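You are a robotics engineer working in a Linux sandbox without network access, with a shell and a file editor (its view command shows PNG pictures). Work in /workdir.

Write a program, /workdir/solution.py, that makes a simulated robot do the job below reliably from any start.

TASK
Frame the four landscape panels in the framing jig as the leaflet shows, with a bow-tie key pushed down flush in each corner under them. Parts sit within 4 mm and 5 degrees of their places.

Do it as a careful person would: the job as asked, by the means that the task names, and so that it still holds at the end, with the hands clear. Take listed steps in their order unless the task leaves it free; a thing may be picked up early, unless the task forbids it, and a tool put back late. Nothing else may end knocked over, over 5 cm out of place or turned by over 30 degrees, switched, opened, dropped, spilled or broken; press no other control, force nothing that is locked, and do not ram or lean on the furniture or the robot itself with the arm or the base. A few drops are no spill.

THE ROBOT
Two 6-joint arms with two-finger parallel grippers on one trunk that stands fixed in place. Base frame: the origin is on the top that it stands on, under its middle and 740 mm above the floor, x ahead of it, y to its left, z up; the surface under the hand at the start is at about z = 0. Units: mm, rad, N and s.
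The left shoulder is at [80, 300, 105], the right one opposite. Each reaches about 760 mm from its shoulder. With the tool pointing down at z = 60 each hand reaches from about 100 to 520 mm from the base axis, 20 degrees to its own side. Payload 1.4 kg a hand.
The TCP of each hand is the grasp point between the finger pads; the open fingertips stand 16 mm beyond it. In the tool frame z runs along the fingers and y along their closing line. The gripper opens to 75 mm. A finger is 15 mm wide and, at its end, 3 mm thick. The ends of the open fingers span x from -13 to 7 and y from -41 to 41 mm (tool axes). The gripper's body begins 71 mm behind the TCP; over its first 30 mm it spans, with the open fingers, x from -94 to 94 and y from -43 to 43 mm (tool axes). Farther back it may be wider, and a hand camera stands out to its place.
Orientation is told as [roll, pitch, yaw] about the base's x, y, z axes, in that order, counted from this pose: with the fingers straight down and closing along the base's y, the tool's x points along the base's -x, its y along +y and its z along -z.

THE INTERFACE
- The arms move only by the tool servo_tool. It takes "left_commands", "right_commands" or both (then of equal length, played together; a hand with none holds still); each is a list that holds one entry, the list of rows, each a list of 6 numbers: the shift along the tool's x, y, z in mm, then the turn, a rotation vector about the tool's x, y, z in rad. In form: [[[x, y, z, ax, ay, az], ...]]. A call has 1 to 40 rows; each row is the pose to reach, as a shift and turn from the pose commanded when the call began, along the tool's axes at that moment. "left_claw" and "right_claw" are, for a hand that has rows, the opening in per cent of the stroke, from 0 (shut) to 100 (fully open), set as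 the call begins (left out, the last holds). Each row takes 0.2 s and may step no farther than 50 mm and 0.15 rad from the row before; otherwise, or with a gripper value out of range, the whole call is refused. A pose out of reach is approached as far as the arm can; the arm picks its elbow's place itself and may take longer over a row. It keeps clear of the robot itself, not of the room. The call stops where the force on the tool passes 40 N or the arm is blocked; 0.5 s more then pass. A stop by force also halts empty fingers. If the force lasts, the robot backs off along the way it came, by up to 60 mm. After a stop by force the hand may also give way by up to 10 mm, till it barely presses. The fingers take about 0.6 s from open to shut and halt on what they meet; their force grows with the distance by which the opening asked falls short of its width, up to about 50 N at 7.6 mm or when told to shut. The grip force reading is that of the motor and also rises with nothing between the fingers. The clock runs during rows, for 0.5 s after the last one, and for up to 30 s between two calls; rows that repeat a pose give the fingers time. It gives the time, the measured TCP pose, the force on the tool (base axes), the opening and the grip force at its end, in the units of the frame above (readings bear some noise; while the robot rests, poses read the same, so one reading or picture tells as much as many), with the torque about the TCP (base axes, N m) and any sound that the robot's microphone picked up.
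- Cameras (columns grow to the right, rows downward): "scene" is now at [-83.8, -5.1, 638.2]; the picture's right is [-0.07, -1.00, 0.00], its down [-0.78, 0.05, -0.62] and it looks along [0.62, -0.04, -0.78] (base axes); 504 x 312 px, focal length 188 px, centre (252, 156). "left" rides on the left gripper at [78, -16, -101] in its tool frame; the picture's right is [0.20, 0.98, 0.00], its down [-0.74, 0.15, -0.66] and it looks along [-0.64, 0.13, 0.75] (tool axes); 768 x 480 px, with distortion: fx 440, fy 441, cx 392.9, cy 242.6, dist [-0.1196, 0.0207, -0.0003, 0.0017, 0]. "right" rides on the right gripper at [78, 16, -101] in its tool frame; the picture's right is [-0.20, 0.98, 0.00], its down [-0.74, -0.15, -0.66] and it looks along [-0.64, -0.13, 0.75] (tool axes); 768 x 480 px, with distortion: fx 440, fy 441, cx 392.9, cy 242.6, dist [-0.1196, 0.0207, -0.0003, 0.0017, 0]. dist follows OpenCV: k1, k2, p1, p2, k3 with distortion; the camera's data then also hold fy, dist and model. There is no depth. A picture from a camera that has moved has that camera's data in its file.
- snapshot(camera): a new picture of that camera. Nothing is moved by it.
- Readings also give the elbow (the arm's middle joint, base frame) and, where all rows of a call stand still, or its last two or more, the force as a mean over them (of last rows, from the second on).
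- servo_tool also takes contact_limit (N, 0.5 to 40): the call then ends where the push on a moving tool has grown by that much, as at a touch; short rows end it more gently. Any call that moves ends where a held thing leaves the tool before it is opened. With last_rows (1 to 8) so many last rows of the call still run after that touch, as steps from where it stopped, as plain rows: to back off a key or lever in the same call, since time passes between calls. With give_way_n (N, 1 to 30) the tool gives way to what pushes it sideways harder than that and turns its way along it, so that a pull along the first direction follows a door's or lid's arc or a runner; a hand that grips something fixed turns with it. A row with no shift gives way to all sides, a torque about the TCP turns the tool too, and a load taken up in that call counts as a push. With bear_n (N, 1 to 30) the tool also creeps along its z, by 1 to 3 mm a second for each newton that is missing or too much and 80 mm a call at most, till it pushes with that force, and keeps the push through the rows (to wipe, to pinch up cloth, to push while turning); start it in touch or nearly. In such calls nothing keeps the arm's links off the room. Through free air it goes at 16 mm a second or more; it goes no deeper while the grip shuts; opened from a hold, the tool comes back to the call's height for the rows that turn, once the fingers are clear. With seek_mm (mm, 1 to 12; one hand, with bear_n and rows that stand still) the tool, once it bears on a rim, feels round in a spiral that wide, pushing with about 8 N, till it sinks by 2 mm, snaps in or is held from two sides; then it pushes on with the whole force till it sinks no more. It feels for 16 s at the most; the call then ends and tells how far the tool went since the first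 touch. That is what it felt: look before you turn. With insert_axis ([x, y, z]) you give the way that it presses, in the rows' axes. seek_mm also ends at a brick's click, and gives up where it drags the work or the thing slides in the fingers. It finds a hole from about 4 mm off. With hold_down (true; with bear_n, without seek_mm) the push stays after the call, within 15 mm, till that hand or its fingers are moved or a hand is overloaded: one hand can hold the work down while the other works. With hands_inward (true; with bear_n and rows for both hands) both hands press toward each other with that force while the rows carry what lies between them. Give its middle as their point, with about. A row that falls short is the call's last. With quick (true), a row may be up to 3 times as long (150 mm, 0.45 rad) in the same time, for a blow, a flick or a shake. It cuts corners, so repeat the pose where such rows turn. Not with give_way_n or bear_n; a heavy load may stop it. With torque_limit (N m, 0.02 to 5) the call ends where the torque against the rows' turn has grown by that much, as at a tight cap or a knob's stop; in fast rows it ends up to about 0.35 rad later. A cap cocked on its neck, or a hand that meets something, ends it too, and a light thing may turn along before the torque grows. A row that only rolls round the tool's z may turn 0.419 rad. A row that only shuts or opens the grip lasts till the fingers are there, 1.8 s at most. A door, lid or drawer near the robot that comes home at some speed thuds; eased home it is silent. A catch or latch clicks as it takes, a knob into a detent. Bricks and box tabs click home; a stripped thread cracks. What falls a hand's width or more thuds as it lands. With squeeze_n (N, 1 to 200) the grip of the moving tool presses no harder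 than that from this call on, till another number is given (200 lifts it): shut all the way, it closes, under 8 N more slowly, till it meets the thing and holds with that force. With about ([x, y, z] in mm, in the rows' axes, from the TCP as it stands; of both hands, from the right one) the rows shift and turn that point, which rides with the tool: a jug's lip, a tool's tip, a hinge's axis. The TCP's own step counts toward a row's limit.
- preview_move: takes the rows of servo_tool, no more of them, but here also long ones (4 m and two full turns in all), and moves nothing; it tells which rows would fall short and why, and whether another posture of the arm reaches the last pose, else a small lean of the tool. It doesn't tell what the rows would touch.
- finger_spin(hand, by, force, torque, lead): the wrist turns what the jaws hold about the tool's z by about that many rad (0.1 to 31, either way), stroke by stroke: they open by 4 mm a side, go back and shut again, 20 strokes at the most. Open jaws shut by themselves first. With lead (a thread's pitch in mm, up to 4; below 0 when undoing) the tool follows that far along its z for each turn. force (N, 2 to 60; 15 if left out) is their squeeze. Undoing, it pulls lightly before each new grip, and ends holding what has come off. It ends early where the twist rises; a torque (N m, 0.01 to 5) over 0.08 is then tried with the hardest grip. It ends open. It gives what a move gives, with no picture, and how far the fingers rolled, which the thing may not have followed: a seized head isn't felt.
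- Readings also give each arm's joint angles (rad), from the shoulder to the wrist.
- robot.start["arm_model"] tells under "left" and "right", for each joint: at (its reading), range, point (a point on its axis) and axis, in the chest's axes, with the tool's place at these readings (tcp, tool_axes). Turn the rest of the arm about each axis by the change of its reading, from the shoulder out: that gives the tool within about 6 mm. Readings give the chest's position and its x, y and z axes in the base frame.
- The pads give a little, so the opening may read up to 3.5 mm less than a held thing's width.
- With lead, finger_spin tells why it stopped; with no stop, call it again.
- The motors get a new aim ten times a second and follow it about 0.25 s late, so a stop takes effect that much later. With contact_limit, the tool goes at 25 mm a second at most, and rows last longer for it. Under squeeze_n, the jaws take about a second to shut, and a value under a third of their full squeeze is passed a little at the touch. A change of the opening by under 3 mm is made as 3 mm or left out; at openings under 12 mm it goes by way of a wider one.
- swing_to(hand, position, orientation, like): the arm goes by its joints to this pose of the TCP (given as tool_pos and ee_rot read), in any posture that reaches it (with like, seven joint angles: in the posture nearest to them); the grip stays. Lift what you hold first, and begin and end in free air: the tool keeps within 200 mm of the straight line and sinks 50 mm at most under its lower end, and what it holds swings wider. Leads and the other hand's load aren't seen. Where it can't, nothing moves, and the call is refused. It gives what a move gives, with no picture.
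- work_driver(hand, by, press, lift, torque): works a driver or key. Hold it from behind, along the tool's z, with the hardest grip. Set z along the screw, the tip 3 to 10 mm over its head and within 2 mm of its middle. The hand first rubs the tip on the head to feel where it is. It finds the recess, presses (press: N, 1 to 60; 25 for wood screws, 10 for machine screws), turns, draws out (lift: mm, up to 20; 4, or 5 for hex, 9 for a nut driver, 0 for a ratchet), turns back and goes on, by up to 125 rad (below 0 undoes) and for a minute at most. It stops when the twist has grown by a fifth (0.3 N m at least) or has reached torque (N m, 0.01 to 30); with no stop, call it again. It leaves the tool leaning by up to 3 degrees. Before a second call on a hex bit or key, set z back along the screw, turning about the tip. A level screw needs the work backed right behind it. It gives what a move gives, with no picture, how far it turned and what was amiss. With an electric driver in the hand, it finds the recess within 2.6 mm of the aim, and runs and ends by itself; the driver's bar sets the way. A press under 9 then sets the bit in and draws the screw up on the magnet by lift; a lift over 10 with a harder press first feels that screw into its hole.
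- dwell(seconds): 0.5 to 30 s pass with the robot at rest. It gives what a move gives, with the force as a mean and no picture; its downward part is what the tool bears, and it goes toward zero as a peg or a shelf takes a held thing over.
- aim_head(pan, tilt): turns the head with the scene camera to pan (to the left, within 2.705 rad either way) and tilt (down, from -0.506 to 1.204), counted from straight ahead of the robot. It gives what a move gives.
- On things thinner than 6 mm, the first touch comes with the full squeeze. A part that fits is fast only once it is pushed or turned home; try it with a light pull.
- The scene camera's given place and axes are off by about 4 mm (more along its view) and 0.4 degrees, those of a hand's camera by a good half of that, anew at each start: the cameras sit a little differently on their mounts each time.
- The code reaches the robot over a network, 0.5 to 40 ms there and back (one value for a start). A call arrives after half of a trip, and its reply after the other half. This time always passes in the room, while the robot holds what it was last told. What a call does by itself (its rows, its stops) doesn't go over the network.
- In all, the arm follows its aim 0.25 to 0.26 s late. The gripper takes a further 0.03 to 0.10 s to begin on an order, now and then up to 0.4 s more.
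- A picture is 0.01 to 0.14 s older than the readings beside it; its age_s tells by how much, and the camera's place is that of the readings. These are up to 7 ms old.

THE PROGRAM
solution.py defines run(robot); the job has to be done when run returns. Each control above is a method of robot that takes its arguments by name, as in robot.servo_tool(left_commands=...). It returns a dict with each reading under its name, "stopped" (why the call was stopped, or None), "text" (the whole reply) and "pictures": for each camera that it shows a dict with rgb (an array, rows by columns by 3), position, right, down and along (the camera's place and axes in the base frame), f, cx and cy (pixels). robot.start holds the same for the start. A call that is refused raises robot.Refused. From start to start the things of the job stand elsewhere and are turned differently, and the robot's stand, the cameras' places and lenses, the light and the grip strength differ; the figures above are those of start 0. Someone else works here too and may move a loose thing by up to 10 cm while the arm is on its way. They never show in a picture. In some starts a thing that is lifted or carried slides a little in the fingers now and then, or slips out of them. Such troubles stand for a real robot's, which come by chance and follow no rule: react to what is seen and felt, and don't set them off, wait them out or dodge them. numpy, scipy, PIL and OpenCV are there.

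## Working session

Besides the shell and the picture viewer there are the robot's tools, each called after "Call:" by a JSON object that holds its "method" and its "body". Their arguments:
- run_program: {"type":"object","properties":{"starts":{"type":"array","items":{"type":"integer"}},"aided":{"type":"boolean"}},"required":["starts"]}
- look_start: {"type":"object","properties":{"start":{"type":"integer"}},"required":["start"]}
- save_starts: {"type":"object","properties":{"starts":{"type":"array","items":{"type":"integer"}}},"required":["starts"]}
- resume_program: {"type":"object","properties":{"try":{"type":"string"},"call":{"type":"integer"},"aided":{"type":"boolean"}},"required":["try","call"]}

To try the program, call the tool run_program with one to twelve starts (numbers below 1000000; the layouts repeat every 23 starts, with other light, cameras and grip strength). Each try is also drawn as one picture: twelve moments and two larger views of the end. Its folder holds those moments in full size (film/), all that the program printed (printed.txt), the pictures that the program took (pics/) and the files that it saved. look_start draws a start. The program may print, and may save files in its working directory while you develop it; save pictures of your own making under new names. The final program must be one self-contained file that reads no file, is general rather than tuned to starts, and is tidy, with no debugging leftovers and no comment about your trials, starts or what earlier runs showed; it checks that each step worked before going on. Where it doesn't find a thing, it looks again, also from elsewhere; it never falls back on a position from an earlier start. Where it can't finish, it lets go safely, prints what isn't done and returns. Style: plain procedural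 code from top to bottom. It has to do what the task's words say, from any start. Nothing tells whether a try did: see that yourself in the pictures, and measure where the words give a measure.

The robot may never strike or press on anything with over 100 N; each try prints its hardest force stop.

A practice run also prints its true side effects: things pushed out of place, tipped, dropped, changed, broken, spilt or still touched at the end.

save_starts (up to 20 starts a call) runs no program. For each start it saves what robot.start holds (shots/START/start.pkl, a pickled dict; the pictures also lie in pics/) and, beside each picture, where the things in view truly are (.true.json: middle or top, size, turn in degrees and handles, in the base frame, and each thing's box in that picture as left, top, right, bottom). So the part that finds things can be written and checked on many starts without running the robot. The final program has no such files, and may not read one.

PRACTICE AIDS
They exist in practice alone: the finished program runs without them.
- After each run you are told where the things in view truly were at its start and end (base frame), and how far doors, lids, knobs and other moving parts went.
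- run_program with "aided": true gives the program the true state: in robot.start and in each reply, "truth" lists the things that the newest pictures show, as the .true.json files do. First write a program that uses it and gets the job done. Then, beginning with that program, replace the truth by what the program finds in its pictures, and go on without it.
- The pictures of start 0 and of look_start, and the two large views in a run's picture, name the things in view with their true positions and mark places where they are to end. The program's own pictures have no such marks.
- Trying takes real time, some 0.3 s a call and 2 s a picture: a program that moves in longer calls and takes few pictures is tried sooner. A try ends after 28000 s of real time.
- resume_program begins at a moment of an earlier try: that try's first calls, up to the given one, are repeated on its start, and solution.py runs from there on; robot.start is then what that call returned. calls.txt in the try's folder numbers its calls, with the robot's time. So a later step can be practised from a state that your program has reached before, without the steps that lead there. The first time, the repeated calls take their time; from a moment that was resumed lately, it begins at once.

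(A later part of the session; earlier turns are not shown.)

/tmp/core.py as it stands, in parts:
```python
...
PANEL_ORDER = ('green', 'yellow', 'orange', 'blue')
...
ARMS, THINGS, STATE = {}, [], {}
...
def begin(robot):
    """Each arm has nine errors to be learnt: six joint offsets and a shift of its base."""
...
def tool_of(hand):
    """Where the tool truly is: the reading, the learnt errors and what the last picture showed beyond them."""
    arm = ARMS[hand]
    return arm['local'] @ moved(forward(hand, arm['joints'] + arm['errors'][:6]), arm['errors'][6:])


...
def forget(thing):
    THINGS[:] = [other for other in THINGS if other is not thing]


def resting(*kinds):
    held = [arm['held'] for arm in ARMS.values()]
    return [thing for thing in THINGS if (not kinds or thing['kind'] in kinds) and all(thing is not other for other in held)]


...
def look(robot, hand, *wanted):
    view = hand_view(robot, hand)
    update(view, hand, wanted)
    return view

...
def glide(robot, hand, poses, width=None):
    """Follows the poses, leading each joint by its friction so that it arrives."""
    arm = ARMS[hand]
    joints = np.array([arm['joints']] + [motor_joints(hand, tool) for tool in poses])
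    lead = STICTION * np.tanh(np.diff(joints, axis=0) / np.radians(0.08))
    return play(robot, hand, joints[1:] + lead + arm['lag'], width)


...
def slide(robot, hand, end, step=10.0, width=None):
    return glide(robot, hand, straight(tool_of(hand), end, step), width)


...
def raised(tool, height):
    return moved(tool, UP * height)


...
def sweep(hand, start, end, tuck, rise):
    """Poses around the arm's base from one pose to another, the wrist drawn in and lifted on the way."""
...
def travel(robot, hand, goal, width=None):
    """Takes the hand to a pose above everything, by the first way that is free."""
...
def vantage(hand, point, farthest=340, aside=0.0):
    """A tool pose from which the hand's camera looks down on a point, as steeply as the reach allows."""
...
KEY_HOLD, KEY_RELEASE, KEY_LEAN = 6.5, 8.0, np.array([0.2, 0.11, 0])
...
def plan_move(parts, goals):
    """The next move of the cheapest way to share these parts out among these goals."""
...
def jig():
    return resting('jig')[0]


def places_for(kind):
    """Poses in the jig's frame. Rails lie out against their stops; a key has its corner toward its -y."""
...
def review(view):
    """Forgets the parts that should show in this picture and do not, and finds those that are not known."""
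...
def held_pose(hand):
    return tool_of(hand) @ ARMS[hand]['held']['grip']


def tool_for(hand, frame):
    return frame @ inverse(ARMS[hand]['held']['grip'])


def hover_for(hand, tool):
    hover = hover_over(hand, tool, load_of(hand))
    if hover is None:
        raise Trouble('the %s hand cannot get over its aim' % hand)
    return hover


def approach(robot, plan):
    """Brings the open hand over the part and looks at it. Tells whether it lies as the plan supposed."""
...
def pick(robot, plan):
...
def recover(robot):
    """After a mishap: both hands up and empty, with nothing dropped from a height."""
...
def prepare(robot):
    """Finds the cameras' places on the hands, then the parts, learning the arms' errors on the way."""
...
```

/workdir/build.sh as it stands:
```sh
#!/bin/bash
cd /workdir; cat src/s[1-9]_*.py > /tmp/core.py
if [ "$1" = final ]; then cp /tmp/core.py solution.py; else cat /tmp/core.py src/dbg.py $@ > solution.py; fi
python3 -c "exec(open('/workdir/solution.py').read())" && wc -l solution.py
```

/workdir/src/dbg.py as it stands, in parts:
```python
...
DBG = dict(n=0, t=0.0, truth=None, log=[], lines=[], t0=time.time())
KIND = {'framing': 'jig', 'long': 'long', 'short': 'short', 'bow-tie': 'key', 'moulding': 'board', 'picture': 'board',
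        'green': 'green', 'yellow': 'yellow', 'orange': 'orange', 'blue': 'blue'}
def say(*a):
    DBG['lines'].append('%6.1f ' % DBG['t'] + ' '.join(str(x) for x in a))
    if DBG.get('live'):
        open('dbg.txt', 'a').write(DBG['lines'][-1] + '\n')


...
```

```bash
cd /workdir && (python3 dev/t35.py 0 1 2 3 4 5 6 7 8 9 10 > /tmp/t35a.txt 2>&1 &) ; (python3 dev/t35.py 11 12 13 14 15 16 17 18 19 20 21 22 > /tmp/t35b.txt 2>&1 &); W=1500 python3 dev/ev.py 028 | cut -c1-700
```

```text
028_start0 68:lo(312,-391)R9 =1#56 113:lo(322,77)R17 =2#82 147:sh(477,270)L17 !SLIP 169:sh(425,-551)R17 =1#138 278:sh(441,186)L17>relay =1#149 286:sh(417,177)L34 =1#151 290:sh(420,168)L9>relay =1#153 309:sh(440,186)L9>relay =1#160 324:sh(439,204)L17>relay =1#164 336:sh(443,190)L9>relay =1#168 343:sh(416,174)L34 =1#170 360:sh(441,186)L17>relay =1#177 369:sh(416,172)R34 =1#180 429:sh(441,186)L17>relay =1#191 438:sh(416,177)L34 =1#193 476:sh(442,186)L17>relay =1#203 486:sh(415,175)L34 =1#205 504:sh(441,187)L17>relay =1#212 513:sh(415,176)L34 =1#214 551:sh(441,186)L17>relay =1#224 566:sh(437,182)L34 =1#228 589:sh(440,186)L9>relay =1#235 !the short parts could not all be placed !Not placed: 1 x s
028_start10 69:lo(316,-316)R9 !SLIP 81:lo(311,116)L17 !NODOWN 160:lo(310,123)R26 =1#111 215:lo(312,-316)R26 =2#157 279:sh(453,-539)R17 =1#184 317:sh(478,281)L0 =2#221 375:ke(153,17)R26 =1#258 443:ke(151,-589)R0 !NOTCH 564:ke(236,-299)R9 =2#388 665:ke(169,-411)R9 =3#442 !NOTFOUND !NOWAYx2 !NOTFOUND 915:ke(137,297)R40>relay !a pose is out of reach 933:ke(136,300)R40>relay !a pose is out of reach 936:ke(136,300)R40>relay !a pose is out of reach 939:ke(136,301)R40>relay !a pose is out of reach 943:ke(136,301)R40>relay !a pose is out of reach 946:ke(135,301)R40>relay !a pose is out of reach 950:ke(136,301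)R40>relay !a pose is out of reach 953:ke(135,302)R40>relay !a pose is out of reach 956:ke(13
028_start11 67:lo(319,-316)R9 =1#56 112:lo(305,101)R17 =2#88 157:sh(447,296)L9 !NODOWN 230:sh(260,127)R26 =1#170 296:sh(427,-478)R9 =2#206 353:ke(199,-558)R26 =1#240 420:ke(170,-366)R100>relay =1#246 !there is no way for the right arm 454:ke(179,176)R34 !NOTCH 587:ke(390,22)R26 =2#360 !NOTFOUND 724:ke(176,-364)R11>relay =2#411 755:ke(135,49)R26 =3#456 !NOWAY 871:ke(157,277)R34>relay !the right arm fell short of a pose 884:ke(157,279)R34>relay !the right arm fell short of a pose 908:ke(158,280)L32>relay !the left arm fell short of a pose 922:ke(158,280)L32>relay !SLIP !NOWAY 1004:ke(202,186)L128>relay =3#532 1010:ke(202,185)L128>relay =3#534 !NOTFOUND 1105:ke(207,180)L0>relay =3#590 !NOWAY 11
028_start12 69:lo(309,-317)R9 =1#61 121:lo(431,127)L34 =2#94 179:sh(447,-474)R0 =1#138 250:sh(515,288)L26 =1#142 !NOWAY 276:sh(548,305)L34 !a pose is out of reach 279:sh(547,307)L34 !a pose is out of reach 282:sh(548,306)L34 !the left arm fell short of a pose 296:sh(548,305)L34 !the left arm fell short of a pose 306:sh(546,305)L34 !the left arm fell short of a pose 315:sh(545,305)L34 !the left arm fell short of a pose 322:sh(545,305)L34 =2#229 388:ke(150,47)R26 =1#266 458:ke(202,-418)R9 =2#310 530:ke(135,-484)R12>relay =2#330 567:ke(137,-1)R0 =3#362 636:ke(168,302)L23>relay =3#389 667:ke(142,-5)R26 =4#429 742:gr(344,-463)R9 =1#450 771:ye(267,261)L17 =1#476 815:or(261,-461)R9 =1#502 859:bl(35
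028_start13 69:lo(296,-323)R9 =1#55 115:lo(319,117)R26 =2#90 165:sh(437,271)L9 =1#128 225:sh(410,-481)R0 =2#174 297:ke(157,36)R26 =1#219 369:ke(152,-555)R0 !NOTCH 495:ke(160,-198)R9 =2#326 551:ke(405,66)L17>relay =2#329 566:ke(286,-587)R123>relay !UNSEEN 584:ke(285,-589)R123>relay =2#338 586:ke(266,-644)R116>relay =2#361 625:ke(111,-1)L26>relay =2#383 670:ke(111,2)R26 =2#386 !NOWAYx2 !the right arm was stopped: stopped in row 1 (right hand): the arm was  !the right arm fell short of a posex85 !the key parts could not all be placed !the right arm fell short of a posex4 !Not placed: 2 x key, 1 x green, 1 x yellow, 1 x orange, 1 x blue
028_start19 71:lo(319,-362)R9 =1#70 135:lo(313,72)R17 =2#112 196:sh(473,210)L26 =1#143 248:sh(439,-515)R0 =2#173 299:ke(170,-613)R26 =1#205 350:ke(187,-478)R26 =2#238 403:ke(177,138)R26 =3#274 !NOTFOUNDx2 !NOWAY 588:ke(135,278)R40>relay !the right arm fell short of a pose !NOWAY !NOTFOUND 670:ke(136,276)R34>relay !the right arm fell short of a pose 691:ke(133,282)R40>relay =3#370 !NOWAY !NOTFOUND 768:ke(135,276)R40>relay =3#404 787:ke(147,269)R117>relay =3#407 799:ke(136,267)R40>relay !the right arm fell short of a pose 814:ke(137,281)R34>relay !the right arm fell short of a pose 823:ke(132,282)R40>relay !the right arm fell short of a pose 833:ke(132,284)R40>relay =3#429 840:ke(135,282)R40>r
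028_start21 71:lo(331,-388)R9 =1#52 112:lo(324,68)R17 =2#82 157:sh(483,214)L26 =1#136 244:sh(443,-548)R9 =2#183 319:ke(49,-549)R26 =1#215 371:ke(211,114)R26 =2#250 428:ke(179,-514)R26 =3#281 !NOWAY 538:ke(251,24)L46>relay =3#300 587:ke(172,296)R34>relay =3#333 630:ke(110,-5)R9 =4#378 706:gr(374,-554)R9 =1#400 739:ye(277,214)R34 =1#426 776:or(282,-571)R9 =1#449 810:bl(360,214)R34 =1#476 !FINISHED
028_start3 70:lo(315,-367)R9 =1#58 118:lo(314,67)R17 =2#102 183:sh(434,220)L17 =1#132 232:sh(444,-587)R0 =2#168 292:ke(122,-29)R26 =1#201 346:ke(164,-593)R0 =2#243 420:ke(246,349)L9 =3#277 480:ke(316,-615)R26 =4#325 564:gr(348,-513)R9 =1#347 595:ye(266,210)R34 =1#373 632:or(220,-482)R9 =1#394 660:bl(351,213)R34 =1#417 !FINISHED
028_start6 71:lo(324,-372)R9 =1#55 113:lo(312,71)R17 =2#101 179:sh(419,261)L9 =1#134 233:sh(459,-524)R9 =2#173 297:ke(282,-451)R26 =1#210 358:ke(128,-36)L17>relay =1#234 407:ke(111,3)R26 =2#279 490:ke(147,-626)R2>relay =2#300 529:ke(109,-1)R26 =3#336 !NOTFOUNDx2 700:ke(161,309)L23>relay =3#403 731:ke(134,-1)R9 =4#449 815:gr(356,-519)R9 =1#472 850:ye(241,245)L26 =1#501 903:or(279,-551)R0>relay =0#521 942:or(111,-125)R9 =1#542 974:bl(344,215)R34 !UNSEEN 985:bl(342,213)R34 =1#575 !FINISHED
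028_start7 69:lo(321,-324)R9 =1#61 122:lo(333,120)R26 =2#106 189:sh(444,279)L9 =0#155 263:sh(324,19)L9 =1#203 328:sh(445,-474)R0 =2#233 378:ke(143,-509)R26 =1#277 455:ke(138,44)L9 =2#316 527:ke(342,-584)R34 !MISS 556:ke(205,348)L0>relay =2#349 595:ke(111,-1)R26 =3#384 666:ke(343,-585)R43>relay =3#386 673:ke(359,-597)R9 =4#420 726:gr(364,-448)R9 =1#443 760:ye(277,261)L17 =1#475 818:or(276,-469)R9 =1#499 858:bl(360,264)L9>relay =0#518 892:bl(110,0)R9 =1#540 !FINISHED
028_start8 70:lo(310,-363)R9 =0#71 135:lo(235,-144)R9 =1#102 174:lo(303,97)R17 =2#134 222:sh(486,-552)R34 =1#173 279:sh(479,282)L9 !the left arm fell short of a pose 325:sh(312,100)L17 =2#228 361:ke(158,16)R26 =1#261 421:ke(113,-597)R26 =2#293 473:ke(205,308)L9 =3#330 538:ke(155,-462)R9 =4#366 599:gr(344,-509)R9 =1#389 634:ye(262,236)R34 =1#412 669:or(240,-628)R17 =1#437 708:bl(344,234)R34 =1#468 !FINISHED
028_start9 71:lo(322,-368)R9 =1#56 116:lo(329,67)R17 =2#85 157:sh(491,215)L17 !UNSEEN 181:sh(447,-559)R17 =1#141 251:sh(496,207)L34 =1#191 329:sh(329,-32)R9 =2#238 404:ke(153,-39)R26 =1#272 456:ke(201,-600)R26 =2#307 512:ke(161,-473)R0 =2#309 516:ke(163,-475)R0 =3#346 !NOTFOUNDx2 688:ke(179,309)L23>relay !the left arm fell short of a pose 696:ke(173,308)R40>relay !UNSEEN 720:ke(177,312)L23>relay !the left arm fell short of a pose 736:ke(177,312)L32>relay =3#432 768:ke(134,-0)R9 =4#487 869:gr(356,-512)R9 =1#514 910:ye(260,197)L34 =1#542 957:or(273,-510)R9 =1#566 999:bl(363,208)R34 =1#589 !FINISHED
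```

```bash
cd /workdir && cat > dev/e40.py <<'EOF'

def experiment(robot):
    """Drops parts on purpose early in the carry, to collect pictures of how they land."""
    begin(robot)
    prepare(robot)
    rng = np.random.default_rng(int(abs(jig()['pose'][0, 3]) * 1000))
    done = []
    for kind in ('short', 'long', 'short', 'long', PANEL_ORDER[rng.integers(4)], 'key', PANEL_ORDER[rng.integers(4)], 'key'):
        try:
            places = places_for(kind)
            goals = [raised(jig()['pose'] @ place, KEY_RELEASE if kind == 'key' else 0) for place in places]
            loose = [p for p in resting(kind) if all(np.linalg.norm(p['pose'][:2, 3] - d) > 60 for k, d in done if k == kind)]
            if not loose:
                continue
            plan = plan_move(loose[:1] if rng.random() < 0.5 else loose[-1:], goals)
            if plan is None or not approach(robot, plan):
                continue
            hand = plan['hand']
            pick(robot, plan)
            poses = sweep(hand, tool_of(hand), hover_for(hand, tool_for(hand, plan['goal'])), 0, 0)
            k = min(int(rng.integers(1, 8)), max(len(poses) - 2, 1))
            glide(robot, hand, poses[:k])
            part = ARMS[hand]['held']
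            at = held_pose(hand)
            ARMS[hand]['held'] = None
            forget(part)
            try:
                glide(robot, hand, poses[k:k + 2] or poses[-1:], part['span'] + 12)
            except Trouble as t:
                say(t)
            done.append((kind, at[:2, 3]))
            say('DROP', kind, at[:3, 3].round())
            point = at[:3, 3]
            for aside in (0, 0.6):
                tool = vantage(hand, point, 280, aside)
                if tool is not None:
                    if aside == 0:
                        slide(robot, hand, raised(tool_of(hand), 15))
                    travel(robot, hand, tool, 75)
                    view = look(robot, hand)
                    same = [u for u in DBG['truth'] if KIND.get(u['name'].split()[0]) == kind]
                    if same:
                        u = min(same, key=lambda u: np.linalg.norm(np.array(u['centre'][:2]) - point[:2]))
                        point = np.array(u['centre'])
                        say('LANDED', DBG['n'], kind, u['centre'], 'tilt', u.get('tilt'), 'yaw', u['yaw'])
                    if aside:
                        review(view)
            done.append((kind, point[:2]))
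        except (Trouble, robot.Refused) as trouble:
            say('TROUBLE', trouble)
            recover(robot)
EOF
./build.sh dev/e40.py && cat /tmp/t35a.txt /tmp/t35b.txt
```

```text
2137 solution.py
0 5s sh(426,-547,t0)R c3.3 r0.28 | ke(167,295,t44)L>(135,25) c10.6 r0.11 | or(246,-591,t0)R c2.2 r0.43
1 5s sh(452,-562,t0)R c2.9 r0.12 | ke(200,304,t0)L>(135,0) c4.5 r0.21 | bl(347,236,t0)R c3.9 r0.15
2 5s bl(342,284,t0)L>(135,0) c3.1 r0.59
3 4s sh(444,-585,t0)R c3.4 r0.13 | bl(350,210,t0)R c2.1 r0.23
4 4s sh(433,-521,t0)R c2.3 r0.12 | ke(180,328,t0)L>(160,0) c5.1 r0.27 | bl(332,228,t0)R c2.5 r0.18
5 7s sh(410,-547,t0)R c2.6 r0.11 | or(214,-608,t0)R>(110,-100) c4.2 r0.62 | bl(333,265,t0)R c3.8 r0.17
11 15s sh(428,-478,t0)R c2.3 r0.21 | ke(178,-365,t0)R>(185,25) c4.8 r0.15 | ke(156,269,t0)R>(185,25) c5.7 r0.02 D3 | ke(185,25,t0)L c0.4 r0.52 D3 | or(216,-424,t0)R c3.4 r0.46
12 7s sh(475,302,t19)L c3.0 r0.30 | ke(167,300,t0)L>(135,0) c7.6 r0.11 | bl(350,260,t0)L>(135,0) c3.1 r0.58
13 11s ke(159,301,t38)L>(135,-25) c11.3 r0.14 | ke(285,-587,t90)R>(135,0) c12.7 r0.76 | bl(350,260,t0)L>(135,0) c3.1 r0.58
14 7s sh(429,238,t0)L>(135,-100) c3.7 r0.41 | ke(207,224,t0)R c2.0 r0.28 | ke(98,-14,t0)L>(135,0) c6.6 r0.14 | bl(346,230,t0)R c2.7 r0.15
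```

Call:
{"method": "run_program", "body": {"starts": [1,2,4,5,14,15,16,17,18,20,22,0], "aided": true}}

```text
start 1: the program ran to its end; ended at 290 s after 166 calls; force stops 0; side effects: none; picture: runs/030_start1/film.png
truly, at the start (base frame, mm): framing jig middle [315.0, -150.0, 13.0], turned -90.0 degrees; long frame rail middle [322.0, 90.0, 27.0], turned 4.0 degrees; short frame rail middle [425.0, 276.0, 27.0], turned 94.0 degrees; bow-tie key middle [194.0, 175.0, 16.0], turned -96.0 degrees; bow-tie key middle [200.0, 304.0, 16.0], turned 65.0 degrees; long frame rail middle [317.0, -368.0, 27.0], turned 180.0 degrees; short frame rail middle [452.0, -562.0, 27.0], turned 86.0 degrees; bow-tie key middle [199.0, -488.0, 16.0], turned -25.0 degrees; bow-tie key middle [146.0, -533.0, 7.0], turned -74.0 degrees; green landscape panel middle [352.0, -513.0, 21.0], turned 177.0 degrees; yellow landscape panel middle [256.0, 272.0, 21.0], turned -178.0 degrees; orange landscape panel middle [269.0, -512.0, 21.0], turned -179.0 degrees; blue landscape panel middle [347.0, 236.0, 21.0], turned 7.0 degrees; moulding board middle [314.0, 204.0, 5.0], turned -86.0 degrees; framing leaflet middle [621.0, -277.0, 133.0], turned -90.0 degrees; picture board middle [317.0, -482.0, 5.0], turned -90.0 degrees
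truly, at the end (base frame, mm): framing jig middle [315.0, -150.0, 13.0], turned -90.0 degrees; long frame rail middle [344.0, 47.0, 36.0], turned 18.0 degrees; short frame rail middle [458.0, 167.0, 33.0], turned 123.0 degrees; bow-tie key middle [194.0, 175.0, 16.0], turned -96.0 degrees; bow-tie key middle [200.0, 304.0, 16.0], turned 65.0 degrees; long frame rail middle [299.0, -246.0, 40.0], turned -137.0 degrees; short frame rail middle [504.0, -492.0, 29.0], turned 95.0 degrees; bow-tie key middle [292.0, -409.0, 16.0], turned -6.0 degrees; bow-tie key middle [306.0, -439.0, 21.0], turned -105.0 degrees; green landscape panel middle [352.0, -513.0, 21.0], turned 177.0 degrees; yellow landscape panel middle [359.0, 173.0, 45.0], turned -149.0 degrees; orange landscape panel middle [269.0, -512.0, 21.0], turned -179.0 degrees; blue landscape panel middle [347.0, 236.0, 21.0], turned 7.0 degrees; picture board middle [317.0, -482.0, 5.0], turned -90.0 degrees; framing leaflet middle [621.0, -277.0, 133.0], turned -90.0 degrees
truly, parts that move: titanium white pail handle turns from -126 (shut) to 126 (open) degrees: 126 at the start, 126 to 126 on the way, 126 at the end
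sim 290 s, real 520 s, calls 166

start 2: the program ran to its end; ended at 310 s after 184 calls; force stops 0; side effects: none; picture: runs/030_start2/film.png
truly, at the start (base frame, mm): framing jig middle [315.0, -100.0, 13.0], turned -90.0 degrees; long frame rail middle [320.0, 138.0, 27.0], turned 5.0 degrees; short frame rail middle [423.0, 302.0, 27.0], turned 95.0 degrees; bow-tie key middle [173.0, 185.0, 16.0], turned -13.0 degrees; long frame rail middle [319.0, -325.0, 27.0], turned -178.0 degrees; short frame rail middle [442.0, -474.0, 27.0], turned 92.0 degrees; bow-tie key middle [274.0, -614.0, 7.0], turned -48.0 degrees; bow-tie key middle [173.0, -558.0, 16.0], turned 80.0 degrees; green landscape panel middle [359.0, -467.0, 21.0], turned 179.0 degrees; yellow landscape panel middle [259.0, 277.0, 21.0], turned 4.0 degrees; orange landscape panel middle [276.0, -470.0, 21.0], turned -177.0 degrees; blue landscape panel middle [342.0, 284.0, 21.0], turned 8.0 degrees; moulding board middle [309.0, 251.0, 5.0], turned -85.0 degrees; picture board middle [323.0, -439.0, 5.0], turned -88.0 degrees; framing leaflet middle [614.0, -243.0, 133.0], turned -88.0 degrees; paint pail middle [778.0, 357.0, 88.0], turned 12.0 degrees
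truly, at the end (base frame, mm): framing jig middle [315.0, -100.0, 13.0], turned -90.0 degrees; long frame rail middle [315.0, 49.0, 32.0], turned -41.0 degrees; short frame rail middle [414.0, 244.0, 27.0], turned 111.0 degrees; bow-tie key middle [173.0, 185.0, 16.0], turned -13.0 degrees; bow-tie key middle [163.0, 357.0, 16.0], turned 73.0 degrees; long frame rail middle [304.0, -196.0, 40.0], turned -131.0 degrees; short frame rail middle [451.0, -444.0, 27.0], turned 97.0 degrees; bow-tie key middle [236.0, -535.0, 16.0], turned -134.0 degrees; green landscape panel middle [361.0, -445.0, 21.0], turned 178.0 degrees; yellow landscape panel middle [259.0, 277.0, 21.0], turned 4.0 degrees; orange landscape panel middle [276.0, -470.0, 21.0], turned -177.0 degrees; blue landscape panel middle [338.0, 232.0, 21.0], turned 8.0 degrees; picture board middle [323.0, -439.0, 5.0], turned -88.0 degrees
truly, parts that move: titanium white pail handle turns from -126 (shut) to 126 (open) degrees: 126 at the start, 126 to 126 on the way, 126 at the end
sim 310 s, real 560 s, calls 184

start 4: the program ran to its end; ended at 304 s after 180 calls; force stops 0; side effects: none; picture: runs/030_start4/film.png
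truly, at the start (base frame, mm): framing jig middle [315.0, -150.0, 13.0], turned -90.0 degrees; long frame rail middle [305.0, 82.0, 27.0], turned 3.0 degrees; short frame rail middle [414.0, 242.0, 27.0], turned 93.0 degrees; bow-tie key middle [100.0, -14.0, 7.0], turned -168.0 degrees; bow-tie key middle [180.0, 328.0, 16.0], turned 59.0 degrees; long frame rail middle [319.0, -364.0, 27.0], turned 179.0 degrees; short frame rail middle [433.0, -521.0, 27.0], turned 89.0 degrees; bow-tie key middle [167.0, -438.0, 16.0], turned 103.0 degrees; bow-tie key middle [114.0, -577.0, 7.0], turned 33.0 degrees; green landscape panel middle [350.0, -509.0, 21.0], turned 176.0 degrees; yellow landscape panel middle [249.0, 223.0, 21.0], turned 2.0 degrees; orange landscape panel middle [267.0, -507.0, 21.0], turned 180.0 degrees; blue landscape panel middle [332.0, 228.0, 21.0], turned 6.0 degrees; moulding board middle [299.0, 196.0, 5.0], turned -87.0 degrees; picture board middle [316.0, -478.0, 5.0], turned -91.0 degrees; paint pail lid middle [778.0, 307.0, 171.0], turned 12.0 degrees
truly, at the end (base frame, mm): framing jig middle [315.0, -150.0, 13.0], turned -90.0 degrees; long frame rail middle [339.0, 10.0, 32.0], turned 44.0 degrees; short frame rail middle [407.0, 184.0, 27.0], turned 109.0 degrees; bow-tie key middle [114.0, 16.0, 12.0], turned -121.0 degrees; bow-tie key middle [219.0, 272.0, 16.0], turned 11.0 degrees; long frame rail middle [290.0, -225.0, 40.0], turned -128.0 degrees; short frame rail middle [445.0, -483.0, 27.0], turned 94.0 degrees; bow-tie key middle [167.0, -438.0, 16.0], turned 103.0 degrees; green landscape panel middle [368.0, -480.0, 21.0], turned -178.0 degrees; yellow landscape panel middle [310.0, 56.0, 30.0], turned -47.0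 degrees; orange landscape panel middle [267.0, -507.0, 21.0], turned 180.0 degrees; blue landscape panel middle [332.0, 228.0, 21.0], turned 6.0 degrees; moulding board middle [299.0, 196.0, 5.0], turned -87.0 degrees; picture board middle [316.0, -478.0, 5.0], turned -91.0 degrees
truly, parts that move: titanium white pail handle turns from -126 (shut) to 126 (open) degrees: 126 at the start, 126 to 126 on the way, 126 at the end
sim 304 s, real 541 s, calls 180

start 5: the program ran to its end; ended at 327 s after 186 calls; force stops 0; side effects: none; picture: runs/030_start5/film.png
truly, at the start (base frame, mm): framing jig middle [315.0, -150.0, 13.0], turned -90.0 degrees; long frame rail middle [297.0, 88.0, 27.0], turned -1.0 degrees; short frame rail middle [417.0, 240.0, 27.0], turned 89.0 degrees; bow-tie key middle [191.0, 159.0, 16.0], turned 33.0 degrees; bow-tie key middle [217.0, 333.0, 16.0], turned 168.0 degrees; long frame rail middle [303.0, -386.0, 27.0], turned 176.0 degrees; short frame rail middle [410.0, -547.0, 27.0], turned 86.0 degrees; bow-tie key middle [153.0, -468.0, 16.0], turned -3.0 degrees; bow-tie key middle [151.0, -549.0, 16.0], turned 19.0 degrees; green landscape panel middle [328.0, -532.0, 21.0], turned 173.0 degrees; yellow landscape panel middle [251.0, 233.0, 21.0], turned -2.0 degrees; orange landscape panel middle [214.0, -608.0, 21.0], turned -9.0 degrees; blue landscape panel middle [333.0, 265.0, 21.0], turned -7.0 degrees; moulding board middle [299.0, 202.0, 5.0], turned -91.0 degrees; framing leaflet middle [629.0, -293.0, 133.0], turned -88.0 degrees; picture board middle [295.0, -500.0, 5.0], turned -94.0 degrees
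truly, at the end (base frame, mm): framing jig middle [315.0, -150.0, 13.0], turned -90.0 degrees; long frame rail middle [327.0, 60.0, 35.0], turned 15.0 degrees; short frame rail middle [430.0, 140.0, 33.0], turned 133.0 degrees; bow-tie key middle [191.0, 159.0, 16.0], turned 33.0 degrees; bow-tie key middle [259.0, 299.0, 16.0], turned 146.0 degrees; long frame rail middle [313.0, -304.0, 32.0], turned -145.0 degrees; short frame rail middle [480.0, -311.0, 18.0], turned 110.0 degrees; bow-tie key middle [250.0, -414.0, 16.0], turned 7.0 degrees; green landscape panel middle [328.0, -532.0, 21.0], turned 173.0 degrees; yellow landscape panel middle [294.0, 109.0, 29.0], turned -68.0 degrees; orange landscape panel middle [232.0, -555.0, 21.0], turned 31.0 degrees; blue landscape panel middle [331.0, 265.0, 21.0], turned -9.0 degrees; moulding board middle [299.0, 202.0, 5.0], turned -91.0 degrees; picture board middle [295.0, -500.0, 5.0], turned -94.0 degrees
truly, parts that move: titanium white pail handle turns from -126 (shut) to 126 (open) degrees: 126 at the start, 126 to 126 on the way, 126 at the end
sim 327 s, real 601 s, calls 186

start 14: the program ran to its end; ended at 310 s after 179 calls; force stops 0; side effects: none; picture: runs/030_start14/film.png
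truly, at the start (base frame, mm): framing jig middle [315.0, -150.0, 13.0], turned -90.0 degrees; long frame rail middle [308.0, 86.0, 27.0], turned -1.0 degrees; short frame rail middle [429.0, 238.0, 27.0], turned 89.0 degrees; bow-tie key middle [98.0, -14.0, 7.0], turned -148.0 degrees; bow-tie key middle [207.0, 224.0, 16.0], turned -150.0 degrees; long frame rail middle [296.0, -393.0, 27.0], turned -175.0 degrees; short frame rail middle [427.0, -535.0, 27.0], turned 95.0 degrees; bow-tie key middle [192.0, -469.0, 16.0], turned -169.0 degrees; bow-tie key middle [165.0, -567.0, 16.0], turned -167.0 degrees; green landscape panel middle [344.0, -533.0, 21.0], turned -178.0 degrees; yellow landscape panel middle [263.0, 231.0, 21.0], turned -2.0 degrees; orange landscape panel middle [251.0, -588.0, 21.0], turned 175.0 degrees; blue landscape panel middle [346.0, 230.0, 21.0], turned 2.0 degrees; moulding board middle [311.0, 200.0, 5.0], turned -91.0 degrees; framing leaflet middle [615.0, -299.0, 133.0], turned -93.0 degrees; picture board middle [306.0, -506.0, 5.0], turned -85.0 degrees
truly, at the end (base frame, mm): framing jig middle [315.0, -150.0, 13.0], turned -90.0 degrees; long frame rail middle [372.0, -49.0, 41.0], turned 50.0 degrees; short frame rail middle [417.0, 188.0, 27.0], turned 105.0 degrees; bow-tie key middle [96.0, 78.0, 7.0], turned -152.0 degrees; bow-tie key middle [207.0, 224.0, 16.0], turned -150.0 degrees; long frame rail middle [297.0, -366.0, 30.0], turned -166.0 degrees; short frame rail middle [480.0, -335.0, 24.0], turned 97.0 degrees; bow-tie key middle [192.0, -469.0, 16.0], turned -169.0 degrees; bow-tie key middle [207.0, -549.0, 16.0], turned -150.0 degrees; green landscape panel middle [439.0, -413.0, 33.0], turned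 -163.0 degrees; yellow landscape panel middle [263.0, 231.0, 21.0], turned -2.0 degrees; orange landscape panel middle [377.0, -445.0, 30.0], turned -145.0 degrees; blue landscape panel middle [346.0, 230.0, 21.0], turned 2.0 degrees; moulding board middle [311.0, 200.0, 5.0], turned -91.0 degrees; picture board middle [306.0, -506.0, 5.0], turned -85.0 degrees
truly, parts that move: titanium white pail handle turns from -126 (shut) to 126 (open) degrees: 126 at the start, 126 to 126 on the way, 126 at the end
sim 310 s, real 577 s, calls 179

start 15: the program ran to its end; ended at 276 s after 160 calls; force stops 0; side effects: none; picture: runs/030_start15/film.png
truly, at the start (base frame, mm): framing jig middle [315.0, -150.0, 13.0], turned -90.0 degrees; long frame rail middle [315.0, 66.0, 27.0], turned 0.0 degrees; short frame rail middle [480.0, 274.0, 26.0], turned 116.0 degrees; bow-tie key middle [90.0, 10.0, 7.0], turned 71.0 degrees; bow-tie key middle [235.0, 333.0, 7.0], turned 179.0 degrees; long frame rail middle [304.0, -370.0, 27.0], turned 178.0 degrees; short frame rail middle [418.0, -527.0, 27.0], turned 88.0 degrees; bow-tie key middle [155.0, -555.0, 16.0], turned 87.0 degrees; green landscape panel middle [335.0, -515.0, 21.0], turned 175.0 degrees; yellow landscape panel middle [267.0, 210.0, 21.0], turned -1.0 degrees; orange landscape panel middle [252.0, -512.0, 21.0], turned 179.0 degrees; blue landscape panel middle [350.0, 210.0, 21.0], turned 3.0 degrees; moulding board middle [315.0, 180.0, 5.0], turned -90.0 degrees; framing leaflet middle [613.0, -299.0, 133.0], turned -90.0 degrees; picture board middle [301.0, -484.0, 5.0], turned -92.0 degrees; paint pail middle [778.0, 307.0, 88.0], turned 12.0 degrees
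truly, at the end (base frame, mm): framing jig middle [315.0, -150.0, 13.0], turned -90.0 degrees; long frame rail middle [360.0, -23.0, 42.0], turned 36.0 degrees; short frame rail middle [461.0, 149.0, 27.0], turned 136.0 degrees; bow-tie key middle [90.0, 10.0, 7.0], turned 71.0 degrees; bow-tie key middle [298.0, 323.0, 16.0], turned -87.0 degrees; long frame rail middle [303.0, -329.0, 37.0], turned -165.0 degrees; short frame rail middle [497.0, -347.0, 24.0], turned 90.0 degrees; bow-tie key middle [177.0, -414.0, 16.0], turned -10.0 degrees; bow-tie key middle [206.0, -507.0, 16.0], turned 89.0 degrees; green landscape panel middle [335.0, -515.0, 21.0], turned 175.0 degrees; yellow landscape panel middle [279.0, 151.0, 21.0], turned -15.0 degrees; orange landscape panel middle [331.0, -374.0, 45.0], turned -127.0 degrees; blue landscape panel middle [350.0, 210.0, 21.0], turned 3.0 degrees; moulding board middle [315.0, 180.0, 5.0], turned -90.0 degrees; picture board middle [301.0, -484.0, 5.0], turned -92.0 degrees
truly, parts that move: titanium white pail handle turns from -126 (shut) to 126 (open) degrees: 126 at the start, 126 to 126 on the way, 126 at the end
sim 276 s, real 499 s, calls 160

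start 16: the program ran to its end; ended at 239 s after 141 calls; force stops 0; side effects: none; picture: runs/030_start16/film.png
truly, at the start (base frame, mm): framing jig middle [315.0, -150.0, 13.0], turned -90.0 degrees; long frame rail middle [305.0, 78.0, 27.0], turned 0.0 degrees; short frame rail middle [422.0, 233.0, 27.0], turned 90.0 degrees; bow-tie key middle [124.0, -21.0, 7.0], turned -179.0 degrees; bow-tie key middle [183.0, 333.0, 16.0], turned -10.0 degrees; long frame rail middle [291.0, -394.0, 27.0], turned -178.0 degrees; short frame rail middle [415.0, -543.0, 27.0], turned 92.0 degrees; bow-tie key middle [157.0, -526.0, 16.0], turned -126.0 degrees; green landscape panel middle [332.0, -536.0, 21.0], turned 179.0 degrees; yellow landscape panel middle [256.0, 222.0, 21.0], turned -1.0 degrees; orange landscape panel middle [249.0, -540.0, 21.0], turned -177.0 degrees; blue landscape panel middle [339.0, 222.0, 21.0], turned 3.0 degrees; moulding board middle [304.0, 192.0, 5.0], turned -90.0 degrees; framing leaflet middle [613.0, -295.0, 133.0], turned -85.0 degrees; picture board middle [296.0, -508.0, 5.0], turned -88.0 degrees; paint pail middle [778.0, 307.0, 88.0], turned 12.0 degrees
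truly, at the end (base frame, mm): framing jig middle [315.0, -150.0, 13.0], turned -90.0 degrees; long frame rail middle [305.0, 78.0, 27.0], turned 0.0 degrees; short frame rail middle [376.0, 63.0, 64.0], turned 142.0 degrees; bow-tie key middle [124.0, -21.0, 7.0], turned -179.0 degrees; bow-tie key middle [183.0, 333.0, 16.0], turned -10.0 degrees; long frame rail middle [301.0, -318.0, 37.0], turned -149.0 degrees; short frame rail middle [471.0, -342.0, 25.0], turned 107.0 degrees; bow-tie key middle [279.0, -378.0, 16.0], turned -4.0 degrees; bow-tie key middle [180.0, -516.0, 16.0], turned -119.0 degrees; green landscape panel middle [402.0, -398.0, 21.0], turned -154.0 degrees; yellow landscape panel middle [256.0, 222.0, 21.0], turned -1.0 degrees; orange landscape panel middle [249.0, -540.0, 21.0], turned -177.0 degrees; blue landscape panel middle [339.0, 222.0, 21.0], turned 3.0 degrees; picture board middle [296.0, -508.0, 5.0], turned -88.0 degrees
truly, parts that move: titanium white pail handle turns from -126 (shut) to 126 (open) degrees: 126 at the start, 126 to 126 on the way, 126 at the end
sim 239 s, real 443 s, calls 141

start 17: the program ran to its end; ended at 249 s after 149 calls; force stops 0; side effects: none; picture: runs/030_start17/film.png
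truly, at the start (base frame, mm): framing jig middle [315.0, -150.0, 13.0], turned -90.0 degrees; long frame rail middle [315.0, 66.0, 27.0], turned 0.0 degrees; short frame rail middle [433.0, 220.0, 27.0], turned 90.0 degrees; bow-tie key middle [150.0, -54.0, 7.0], turned -130.0 degrees; bow-tie key middle [180.0, 261.0, 16.0], turned 160.0 degrees; long frame rail middle [315.0, -366.0, 27.0], turned 180.0 degrees; short frame rail middle [497.0, -551.0, 25.0], turned 171.0 degrees; bow-tie key middle [199.0, -490.0, 16.0], turned -148.0 degrees; bow-tie key middle [208.0, -569.0, 16.0], turned -113.0 degrees; green landscape panel middle [350.0, -510.0, 21.0], turned 177.0 degrees; yellow landscape panel middle [267.0, 210.0, 21.0], turned -1.0 degrees; orange landscape panel middle [267.0, -510.0, 21.0], turned -179.0 degrees; blue landscape panel middle [350.0, 210.0, 21.0], turned 3.0 degrees; moulding board middle [315.0, 180.0, 5.0], turned -90.0 degrees; framing leaflet middle [600.0, -278.0, 133.0], turned -91.0 degrees; picture board middle [315.0, -480.0, 5.0], turned -90.0 degrees
truly, at the end (base frame, mm): framing jig middle [315.0, -150.0, 13.0], turned -90.0 degrees; long frame rail middle [315.0, 66.0, 27.0], turned 0.0 degrees; short frame rail middle [391.0, 72.0, 61.0], turned 134.0 degrees; bow-tie key middle [150.0, -54.0, 7.0], turned -130.0 degrees; bow-tie key middle [180.0, 261.0, 16.0], turned 160.0 degrees; long frame rail middle [311.0, -320.0, 38.0], turned -162.0 degrees; short frame rail middle [497.0, -551.0, 25.0], turned 171.0 degrees; bow-tie key middle [296.0, -406.0, 16.0], turned -144.0 degrees; bow-tie key middle [259.0, -535.0, 16.0], turned -98.0 degrees; green landscape panel middle [375.0, -467.0, 41.0], turned -174.0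 degrees; yellow landscape panel middle [267.0, 210.0, 21.0], turned -1.0 degrees; orange landscape panel middle [343.0, -379.0, 40.0], turned -126.0 degrees; blue landscape panel middle [350.0, 210.0, 21.0], turned 3.0 degrees; picture board middle [315.0, -480.0, 5.0], turned -90.0 degrees; framing leaflet middle [600.0, -278.0, 133.0], turned -91.0 degrees
truly, parts that move: titanium white pail handle turns from -126 (shut) to 126 (open) degrees: 126 at the start, 126 to 126 on the way, 126 at the end
sim 249 s, real 478 s, calls 149

start 18: the program ran to its end; ended at 255 s after 130 calls; force stops 0; side effects: none; picture: runs/030_start18/film.png
truly, at the start (base frame, mm): framing jig middle [273.0, -128.0, 13.0], turned 176.0 degrees; long frame rail middle [315.0, 66.0, 27.0], turned 0.0 degrees; short frame rail middle [455.0, 243.0, 27.0], turned -76.0 degrees; bow-tie key middle [210.0, 168.0, 16.0], turned 117.0 degrees; bow-tie key middle [185.0, 251.0, 16.0], turned -2.0 degrees; long frame rail middle [320.0, -356.0, 27.0], turned -178.0 degrees; short frame rail middle [445.0, -505.0, 27.0], turned 92.0 degrees; green landscape panel middle [307.0, -566.0, 21.0], turned 175.0 degrees; yellow landscape panel middle [267.0, 210.0, 21.0], turned -1.0 degrees; orange landscape panel middle [219.0, -484.0, 21.0], turned -171.0 degrees; blue landscape panel middle [350.0, 210.0, 21.0], turned 3.0 degrees; moulding board middle [315.0, 180.0, 5.0], turned -90.0 degrees; framing leaflet middle [600.0, -280.0, 133.0], turned -90.0 degrees; picture board middle [325.0, -470.0, 5.0], turned -88.0 degrees; paint pail middle [778.0, 307.0, 88.0], turned 12.0 degrees; paint pail lid middle [778.0, 307.0, 171.0], turned 12.0 degrees
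truly, at the end (base frame, mm): framing jig middle [273.0, -128.0, 13.0], turned 176.0 degrees; long frame rail middle [315.0, 66.0, 27.0], turned 0.0 degrees; short frame rail middle [386.0, 30.0, 60.0], turned -85.0 degrees; bow-tie key middle [217.0, 76.0, 40.0], turned -102.0 degrees; bow-tie key middle [172.0, 17.0, 12.0], turned -52.0 degrees; long frame rail middle [336.0, -284.0, 18.0], turned 179.0 degrees; short frame rail middle [388.0, -489.0, 27.0], turned 94.0 degrees; bow-tie key middle [186.0, -608.0, 16.0], turned 106.0 degrees; green landscape panel middle [307.0, -566.0, 21.0], turned 175.0 degrees; yellow landscape panel middle [302.0, 84.0, 47.0], turned -1.0 degrees; orange landscape panel middle [219.0, -484.0, 21.0], turned -171.0 degrees; blue landscape panel middle [350.0, 210.0, 21.0], turned 3.0 degrees; moulding board middle [315.0, 180.0, 5.0], turned -90.0 degrees; picture board middle [325.0, -470.0, 5.0], turned -88.0 degrees
truly, parts that move: titanium white pail handle turns from -126 (shut) to 126 (open) degrees: 126 at the start, 126 to 126 on the way, 126 at the end
sim 255 s, real 471 s, calls 130

start 20: the program ran to its end; ended at 249 s after 144 calls; force stops 0; side effects: none; picture: runs/030_start20/film.png
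truly, at the start (base frame, mm): framing jig middle [315.0, -150.0, 13.0], turned -90.0 degrees; long frame rail middle [315.0, 66.0, 27.0], turned 0.0 degrees; short frame rail middle [490.0, 265.0, 24.0], turned -111.0 degrees; bow-tie key middle [193.0, 160.0, 16.0], turned -100.0 degrees; bow-tie key middle [201.0, 199.0, 16.0], turned 141.0 degrees; long frame rail middle [306.0, -371.0, 27.0], turned 178.0 degrees; short frame rail middle [419.0, -528.0, 27.0], turned 88.0 degrees; bow-tie key middle [185.0, -622.0, 16.0], turned -116.0 degrees; green landscape panel middle [337.0, -516.0, 21.0], turned 175.0 degrees; yellow landscape panel middle [267.0, 210.0, 21.0], turned -1.0 degrees; orange landscape panel middle [254.0, -514.0, 21.0], turned 179.0 degrees; blue landscape panel middle [350.0, 210.0, 21.0], turned 3.0 degrees; moulding board middle [315.0, 180.0, 5.0], turned -90.0 degrees; framing leaflet middle [601.0, -331.0, 133.0], turned -92.0 degrees; picture board middle [302.0, -485.0, 5.0], turned -92.0 degrees; paint pail middle [778.0, 307.0, 88.0], turned 12.0 degrees
truly, at the end (base frame, mm): framing jig middle [315.0, -150.0, 13.0], turned -90.0 degrees; long frame rail middle [345.0, 20.0, 40.0], turned 26.0 degrees; short frame rail middle [564.0, 198.0, 18.0], turned -105.0 degrees; bow-tie key middle [193.0, 160.0, 16.0], turned -100.0 degrees; bow-tie key middle [301.0, 114.0, 16.0], turned 138.0 degrees; long frame rail middle [295.0, -251.0, 41.0], turned -137.0 degrees; short frame rail middle [443.0, -468.0, 27.0], turned 98.0 degrees; bow-tie key middle [205.0, -411.0, 16.0], turned -6.0 degrees; bow-tie key middle [185.0, -622.0, 16.0], turned -116.0 degrees; green landscape panel middle [337.0, -516.0, 21.0], turned 175.0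 degrees; yellow landscape panel middle [267.0, 210.0, 21.0], turned -1.0 degrees; orange landscape panel middle [272.0, -451.0, 21.0], turned -178.0 degrees; blue landscape panel middle [350.0, 210.0, 21.0], turned 3.0 degrees; picture board middle [302.0, -485.0, 5.0], turned -92.0 degrees; framing leaflet middle [601.0, -331.0, 133.0], turned -92.0 degrees
truly, parts that move: titanium white pail handle turns from -126 (shut) to 126 (open) degrees: 126 at the start, 126 to 126 on the way, 126 at the end
sim 249 s, real 451 s, calls 144

start 22: the program ran to its end; ended at 316 s after 169 calls; force stops 0; side effects: none; picture: runs/030_start22/film.png
truly, at the start (base frame, mm): framing jig middle [315.0, -100.0, 13.0], turned -90.0 degrees; long frame rail middle [315.0, 128.0, 27.0], turned 2.0 degrees; short frame rail middle [473.0, 292.0, 26.0], turned 129.0 degrees; bow-tie key middle [199.0, 180.0, 16.0], turned 155.0 degrees; bow-tie key middle [167.0, 259.0, 16.0], turned -144.0 degrees; long frame rail middle [315.0, -316.0, 27.0], turned -180.0 degrees; short frame rail middle [433.0, -470.0, 27.0], turned 90.0 degrees; bow-tie key middle [166.0, -431.0, 16.0], turned -25.0 degrees; bow-tie key middle [92.0, -497.0, 7.0], turned 61.0 degrees; green landscape panel middle [350.0, -460.0, 21.0], turned 177.0 degrees; yellow landscape panel middle [263.0, 271.0, 21.0], turned 1.0 degrees; orange landscape panel middle [267.0, -460.0, 21.0], turned -179.0 degrees; blue landscape panel middle [346.0, 273.0, 21.0], turned 5.0 degrees; moulding board middle [312.0, 242.0, 5.0], turned -88.0 degrees; picture board middle [315.0, -430.0, 5.0], turned -90.0 degrees; paint pail middle [778.0, 357.0, 88.0], turned 12.0 degrees
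truly, at the end (base frame, mm): framing jig middle [315.0, -100.0, 13.0], turned -90.0 degrees; long frame rail middle [311.0, 76.0, 38.0], turned -22.0 degrees; short frame rail middle [473.0, 292.0, 26.0], turned 129.0 degrees; bow-tie key middle [199.0, 180.0, 16.0], turned 155.0 degrees; bow-tie key middle [228.0, 114.0, 36.0], turned -138.0 degrees; long frame rail middle [311.0, -257.0, 38.0], turned -156.0 degrees; short frame rail middle [455.0, -270.0, 29.0], turned 70.0 degrees; bow-tie key middle [176.0, -429.0, 16.0], turned -17.0 degrees; bow-tie key middle [92.0, -497.0, 7.0], turned 61.0 degrees; green landscape panel middle [350.0, -460.0, 21.0], turned 177.0 degrees; yellow landscape panel middle [263.0, 271.0, 21.0], turned 1.0 degrees; orange landscape panel middle [337.0, -351.0, 49.0], turned -140.0 degrees; blue landscape panel middle [317.0, 146.0, 38.0], turned 0.0 degrees; picture board middle [315.0, -430.0, 5.0], turned -90.0 degrees
truly, parts that move: titanium white pail handle turns from -126 (shut) to 126 (open) degrees: 126 at the start, 126 to 126 on the way, 126 at the end
sim 315 s, real 552 s, calls 169

start 0: the program ran to its end; ended at 294 s after 171 calls; force stops 0; side effects: none; picture: runs/030_start0/film.png
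truly, at the start (base frame, mm): framing jig middle [287.0, -130.0, 13.0], turned 3.0 degrees; long frame rail middle [319.0, 79.0, 27.0], turned -2.0 degrees; short frame rail middle [470.0, 271.0, 27.0], turned -86.0 degrees; bow-tie key middle [187.0, 156.0, 16.0], turned 151.0 degrees; bow-tie key middle [162.0, 295.0, 13.0], turned -174.0 degrees; long frame rail middle [312.0, -390.0, 27.0], turned 178.0 degrees; short frame rail middle [426.0, -547.0, 27.0], turned 88.0 degrees; bow-tie key middle [119.0, -528.0, 7.0], turned -81.0 degrees; green landscape panel middle [343.0, -534.0, 21.0], turned 175.0 degrees; yellow landscape panel middle [276.0, 312.0, 21.0], turned 179.0 degrees; orange landscape panel middle [246.0, -591.0, 21.0], turned -5.0 degrees; blue landscape panel middle [360.0, 221.0, 21.0], turned 1.0 degrees; moulding board middle [323.0, 192.0, 5.0], turned -92.0 degrees; framing leaflet middle [628.0, -279.0, 133.0], turned -92.0 degrees; picture board middle [309.0, -504.0, 5.0], turned -92.0 degrees; paint pail middle [778.0, 307.0, 88.0], turned 12.0 degrees
truly, at the end (base frame, mm): framing jig middle [287.0, -130.0, 13.0], turned 3.0 degrees; long frame rail middle [325.0, -131.0, 32.0], turned 1.0 degrees; short frame rail middle [459.0, 179.0, 27.0], turned -86.0 degrees; bow-tie key middle [240.0, 32.0, 7.0], turned 16.0 degrees; bow-tie key middle [161.0, 290.0, 11.0], turned -180.0 degrees; long frame rail middle [308.0, -374.0, 27.0], turned 178.0 degrees; short frame rail middle [439.0, -316.0, 24.0], turned 148.0 degrees; bow-tie key middle [243.0, -224.0, 21.0], turned 91.0 degrees; green landscape panel middle [370.0, -445.0, 36.0], turned -145.0 degrees; yellow landscape panel middle [326.0, 205.0, 43.0], turned 126.0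 degrees; orange landscape panel middle [246.0, -591.0, 21.0], turned -5.0 degrees; blue landscape panel middle [360.0, 221.0, 21.0], turned 1.0 degrees; moulding board middle [323.0, 192.0, 5.0], turned -92.0 degrees; picture board middle [309.0, -504.0, 5.0], turned -92.0 degrees
truly, parts that move: titanium white pail handle turns from -126 (shut) to 126 (open) degrees: 126 at the start, 126 to 126 on the way, 126 at the end
sim 294 s, real 533 s, calls 171
```

```bash
cd /workdir; cat /tmp/t35a.txt /tmp/t35b.txt | tail -17 | cut -c1-260; for f in runs/030_start*/dbg.txt; do echo -n "$(echo $f | cut -d/ -f2 | cut -c10-): "; grep -E "LANDED|TROUBLE" $f | awk '{if ($2=="TROUBLE") {printf "!%s ", substr($0,15,50)} else if (++n%2==0) printf "%s#%s z%d t%s, ", substr($4,1,2), $3, $7, $9}'; echo; done
```

```text
6 17s sh(454,-529,t0)R c2.5 r0.15 | ke(141,-625,t0)R>(135,0) c4.5 r0.57 | ke(169,305,t0)L>(135,0) c4.7 r0.12 | or(274,-555,t0)R>(110,-100) c4.2 r0.63 | bl(350,210,t0)R c2.1 r0.23
7 7s ke(346,-583,t42)R c3.6 r0.16 | ke(187,344,t0)L>(135,0) c4.6 r0.22 | bl(350,264,t0)L>(135,0) c3.1 r0.59
8 6s sh(484,279,t9)L>(135,-75) c4.0 r0.48 | bl(350,231,t0)R c2.8 r0.13
9 4s ke(158,-475,t43)R c2.8 r0.20 | ke(165,306,t0)L>(135,0) c7.5 r0.11 | bl(350,210,t0)R c2.1 r0.23
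10 10s sh(481,278,t11)L c2.7 r0.19 | ke(143,296,t0)L>(135,0) c13.1 r0.10 | bl(350,260,t0)L>(135,0) c3.1 r0.58
11 15s sh(428,-478,t0)R c2.3 r0.21 | ke(178,-365,t0)R>(185,25) c4.8 r0.15 | ke(156,269,t0)R>(185,25) c5.7 r0.02 D3 | ke(185,25,t0)L c0.4 r0.52 D3 | or(216,-424,t0)R c3.4 r0.46
12 7s sh(475,302,t19)L c3.0 r0.30 | ke(167,300,t0)L>(135,0) c7.6 r0.11 | bl(350,260,t0)L>(135,0) c3.1 r0.58
13 11s ke(159,301,t38)L>(135,-25) c11.3 r0.14 | ke(285,-587,t90)R>(135,0) c12.7 r0.76 | bl(350,260,t0)L>(135,0) c3.1 r0.58
14 7s sh(429,238,t0)L>(135,-100) c3.7 r0.41 | ke(207,224,t0)R c2.0 r0.28 | ke(98,-14,t0)L>(135,0) c6.6 r0.14 | bl(346,230,t0)R c2.7 r0.15
15 6s sh(418,-527,t0)R c2.2 r0.11 | ke(90,10,t0)L>(135,0) c6.5 r0.25 | bl(350,210,t0)R c2.1 r0.23
16 5s sh(422,233,t0)L>(110,100) c3.6 r0.43 | ke(183,333,t0)L c2.6 r0.12 | bl(339,222,t0)R c2.2 r0.21
17 4s sh(496,-551,t4)R>(110,-125) c6.6 r0.54 | bl(350,210,t0)R c2.1 r0.23
18 2s sh(445,-505,t0)R c3.5 r0.11
19 5s sh(433,-520,t0)R c2.3 r0.11 | ke(140,270,t0)L>(135,0) c12.4 r0.13 | bl(350,210,t0)R c2.1 r0.23
20 3s sh(419,-528,t0)R c2.2 r0.11 | bl(350,210,t0)R c2.1 r0.23
21 8s sh(436,-547,t0)R c2.7 r0.10 | ke(163,291,t0)L>(135,0) c7.8 r0.12 | or(277,-573,t0)R>(110,-100) c4.2 r0.59 | bl(350,210,t0)R c2.1 r0.23
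22 5s bl(346,273,t0)L>(135,0) c3.1 r0.59
0: sh#48 z24 t90, lo#65 z32 t0, sh#84 z27 t0, ! the long part has slipped out of the hand gr#115 z36 t11, ke#133 z21 t0, ye#152 z43 t17, ke#171 z7 t90, 
1: sh#47 z33 t90, lo#66 z40 t4, sh#90 z29 t69, lo#107 z36 t6, ye#125 z45 t0, ke#145 z16 t0, ke#166 z16 t0, 
14: sh#50 z27 t0, lo#68 z41 t4, sh#86 z24 t90, lo#103 z29 t2, or#121 z40 t23, ke#140 z16 t0, gr#158 z33 t35, ke#179 z7 t0, 
15: sh#49 z27 t0, lo#68 z42 t6, sh#86 z24 t90, lo#103 z37 t7, ye#121 z21 t0, or#140 z45 t22, ke#160 z16 t180, 
16: sh#50 z64 t17, lo#68 z37 t12, sh#86 z25 t19, gr#104 z21 t0, ke#122 z16 t0, ke#141 z16 t0, 
17: sh#52 z61 t7, lo#71 z38 t8, or#92 z40 t14, ke#110 z16 t0, gr#130 z41 t15, ke#149 z16 t0, 
18: lo#51 z18 t0, sh#72 z61 t14, ye#89 z47 t20, ke#110 z12 t90, ke#130 z40 t138, 
2: sh#50 z27 t0, lo#67 z32 t0, sh#89 z27 t0, lo#106 z40 t5, bl#124 z21 t0, ke#145 z16 t0, gr#164 z21 t0, ke#184 z16 t90, 
20: sh#49 z27 t0, lo#66 z40 t14, lo#88 z41 t4, or#105 z21 t0, ke#125 z16 t0, ke#144 z16 t0, 
22: lo#50 z38 t9, sh#67 z29 t9, lo#86 z39 t5, or#104 z49 t4, ke#130 z39 t5, bl#148 z38 t12, ke#169 z16 t0, 
4: sh#47 z27 t0, lo#64 z40 t3, sh#83 z27 t0, lo#101 z32 t0, ye#122 z30 t7, ke#141 z16 t0, gr#159 z21 t0, ke#180 z12 t90, 
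5: sh#49 z18 t0, lo#67 z32 t0, sh#88 z33 t90, lo#106 z35 t6, or#124 z21 t0, ke#143 z16 t0, ye#166 z29 t20, ke#186 z16 t0, 
```

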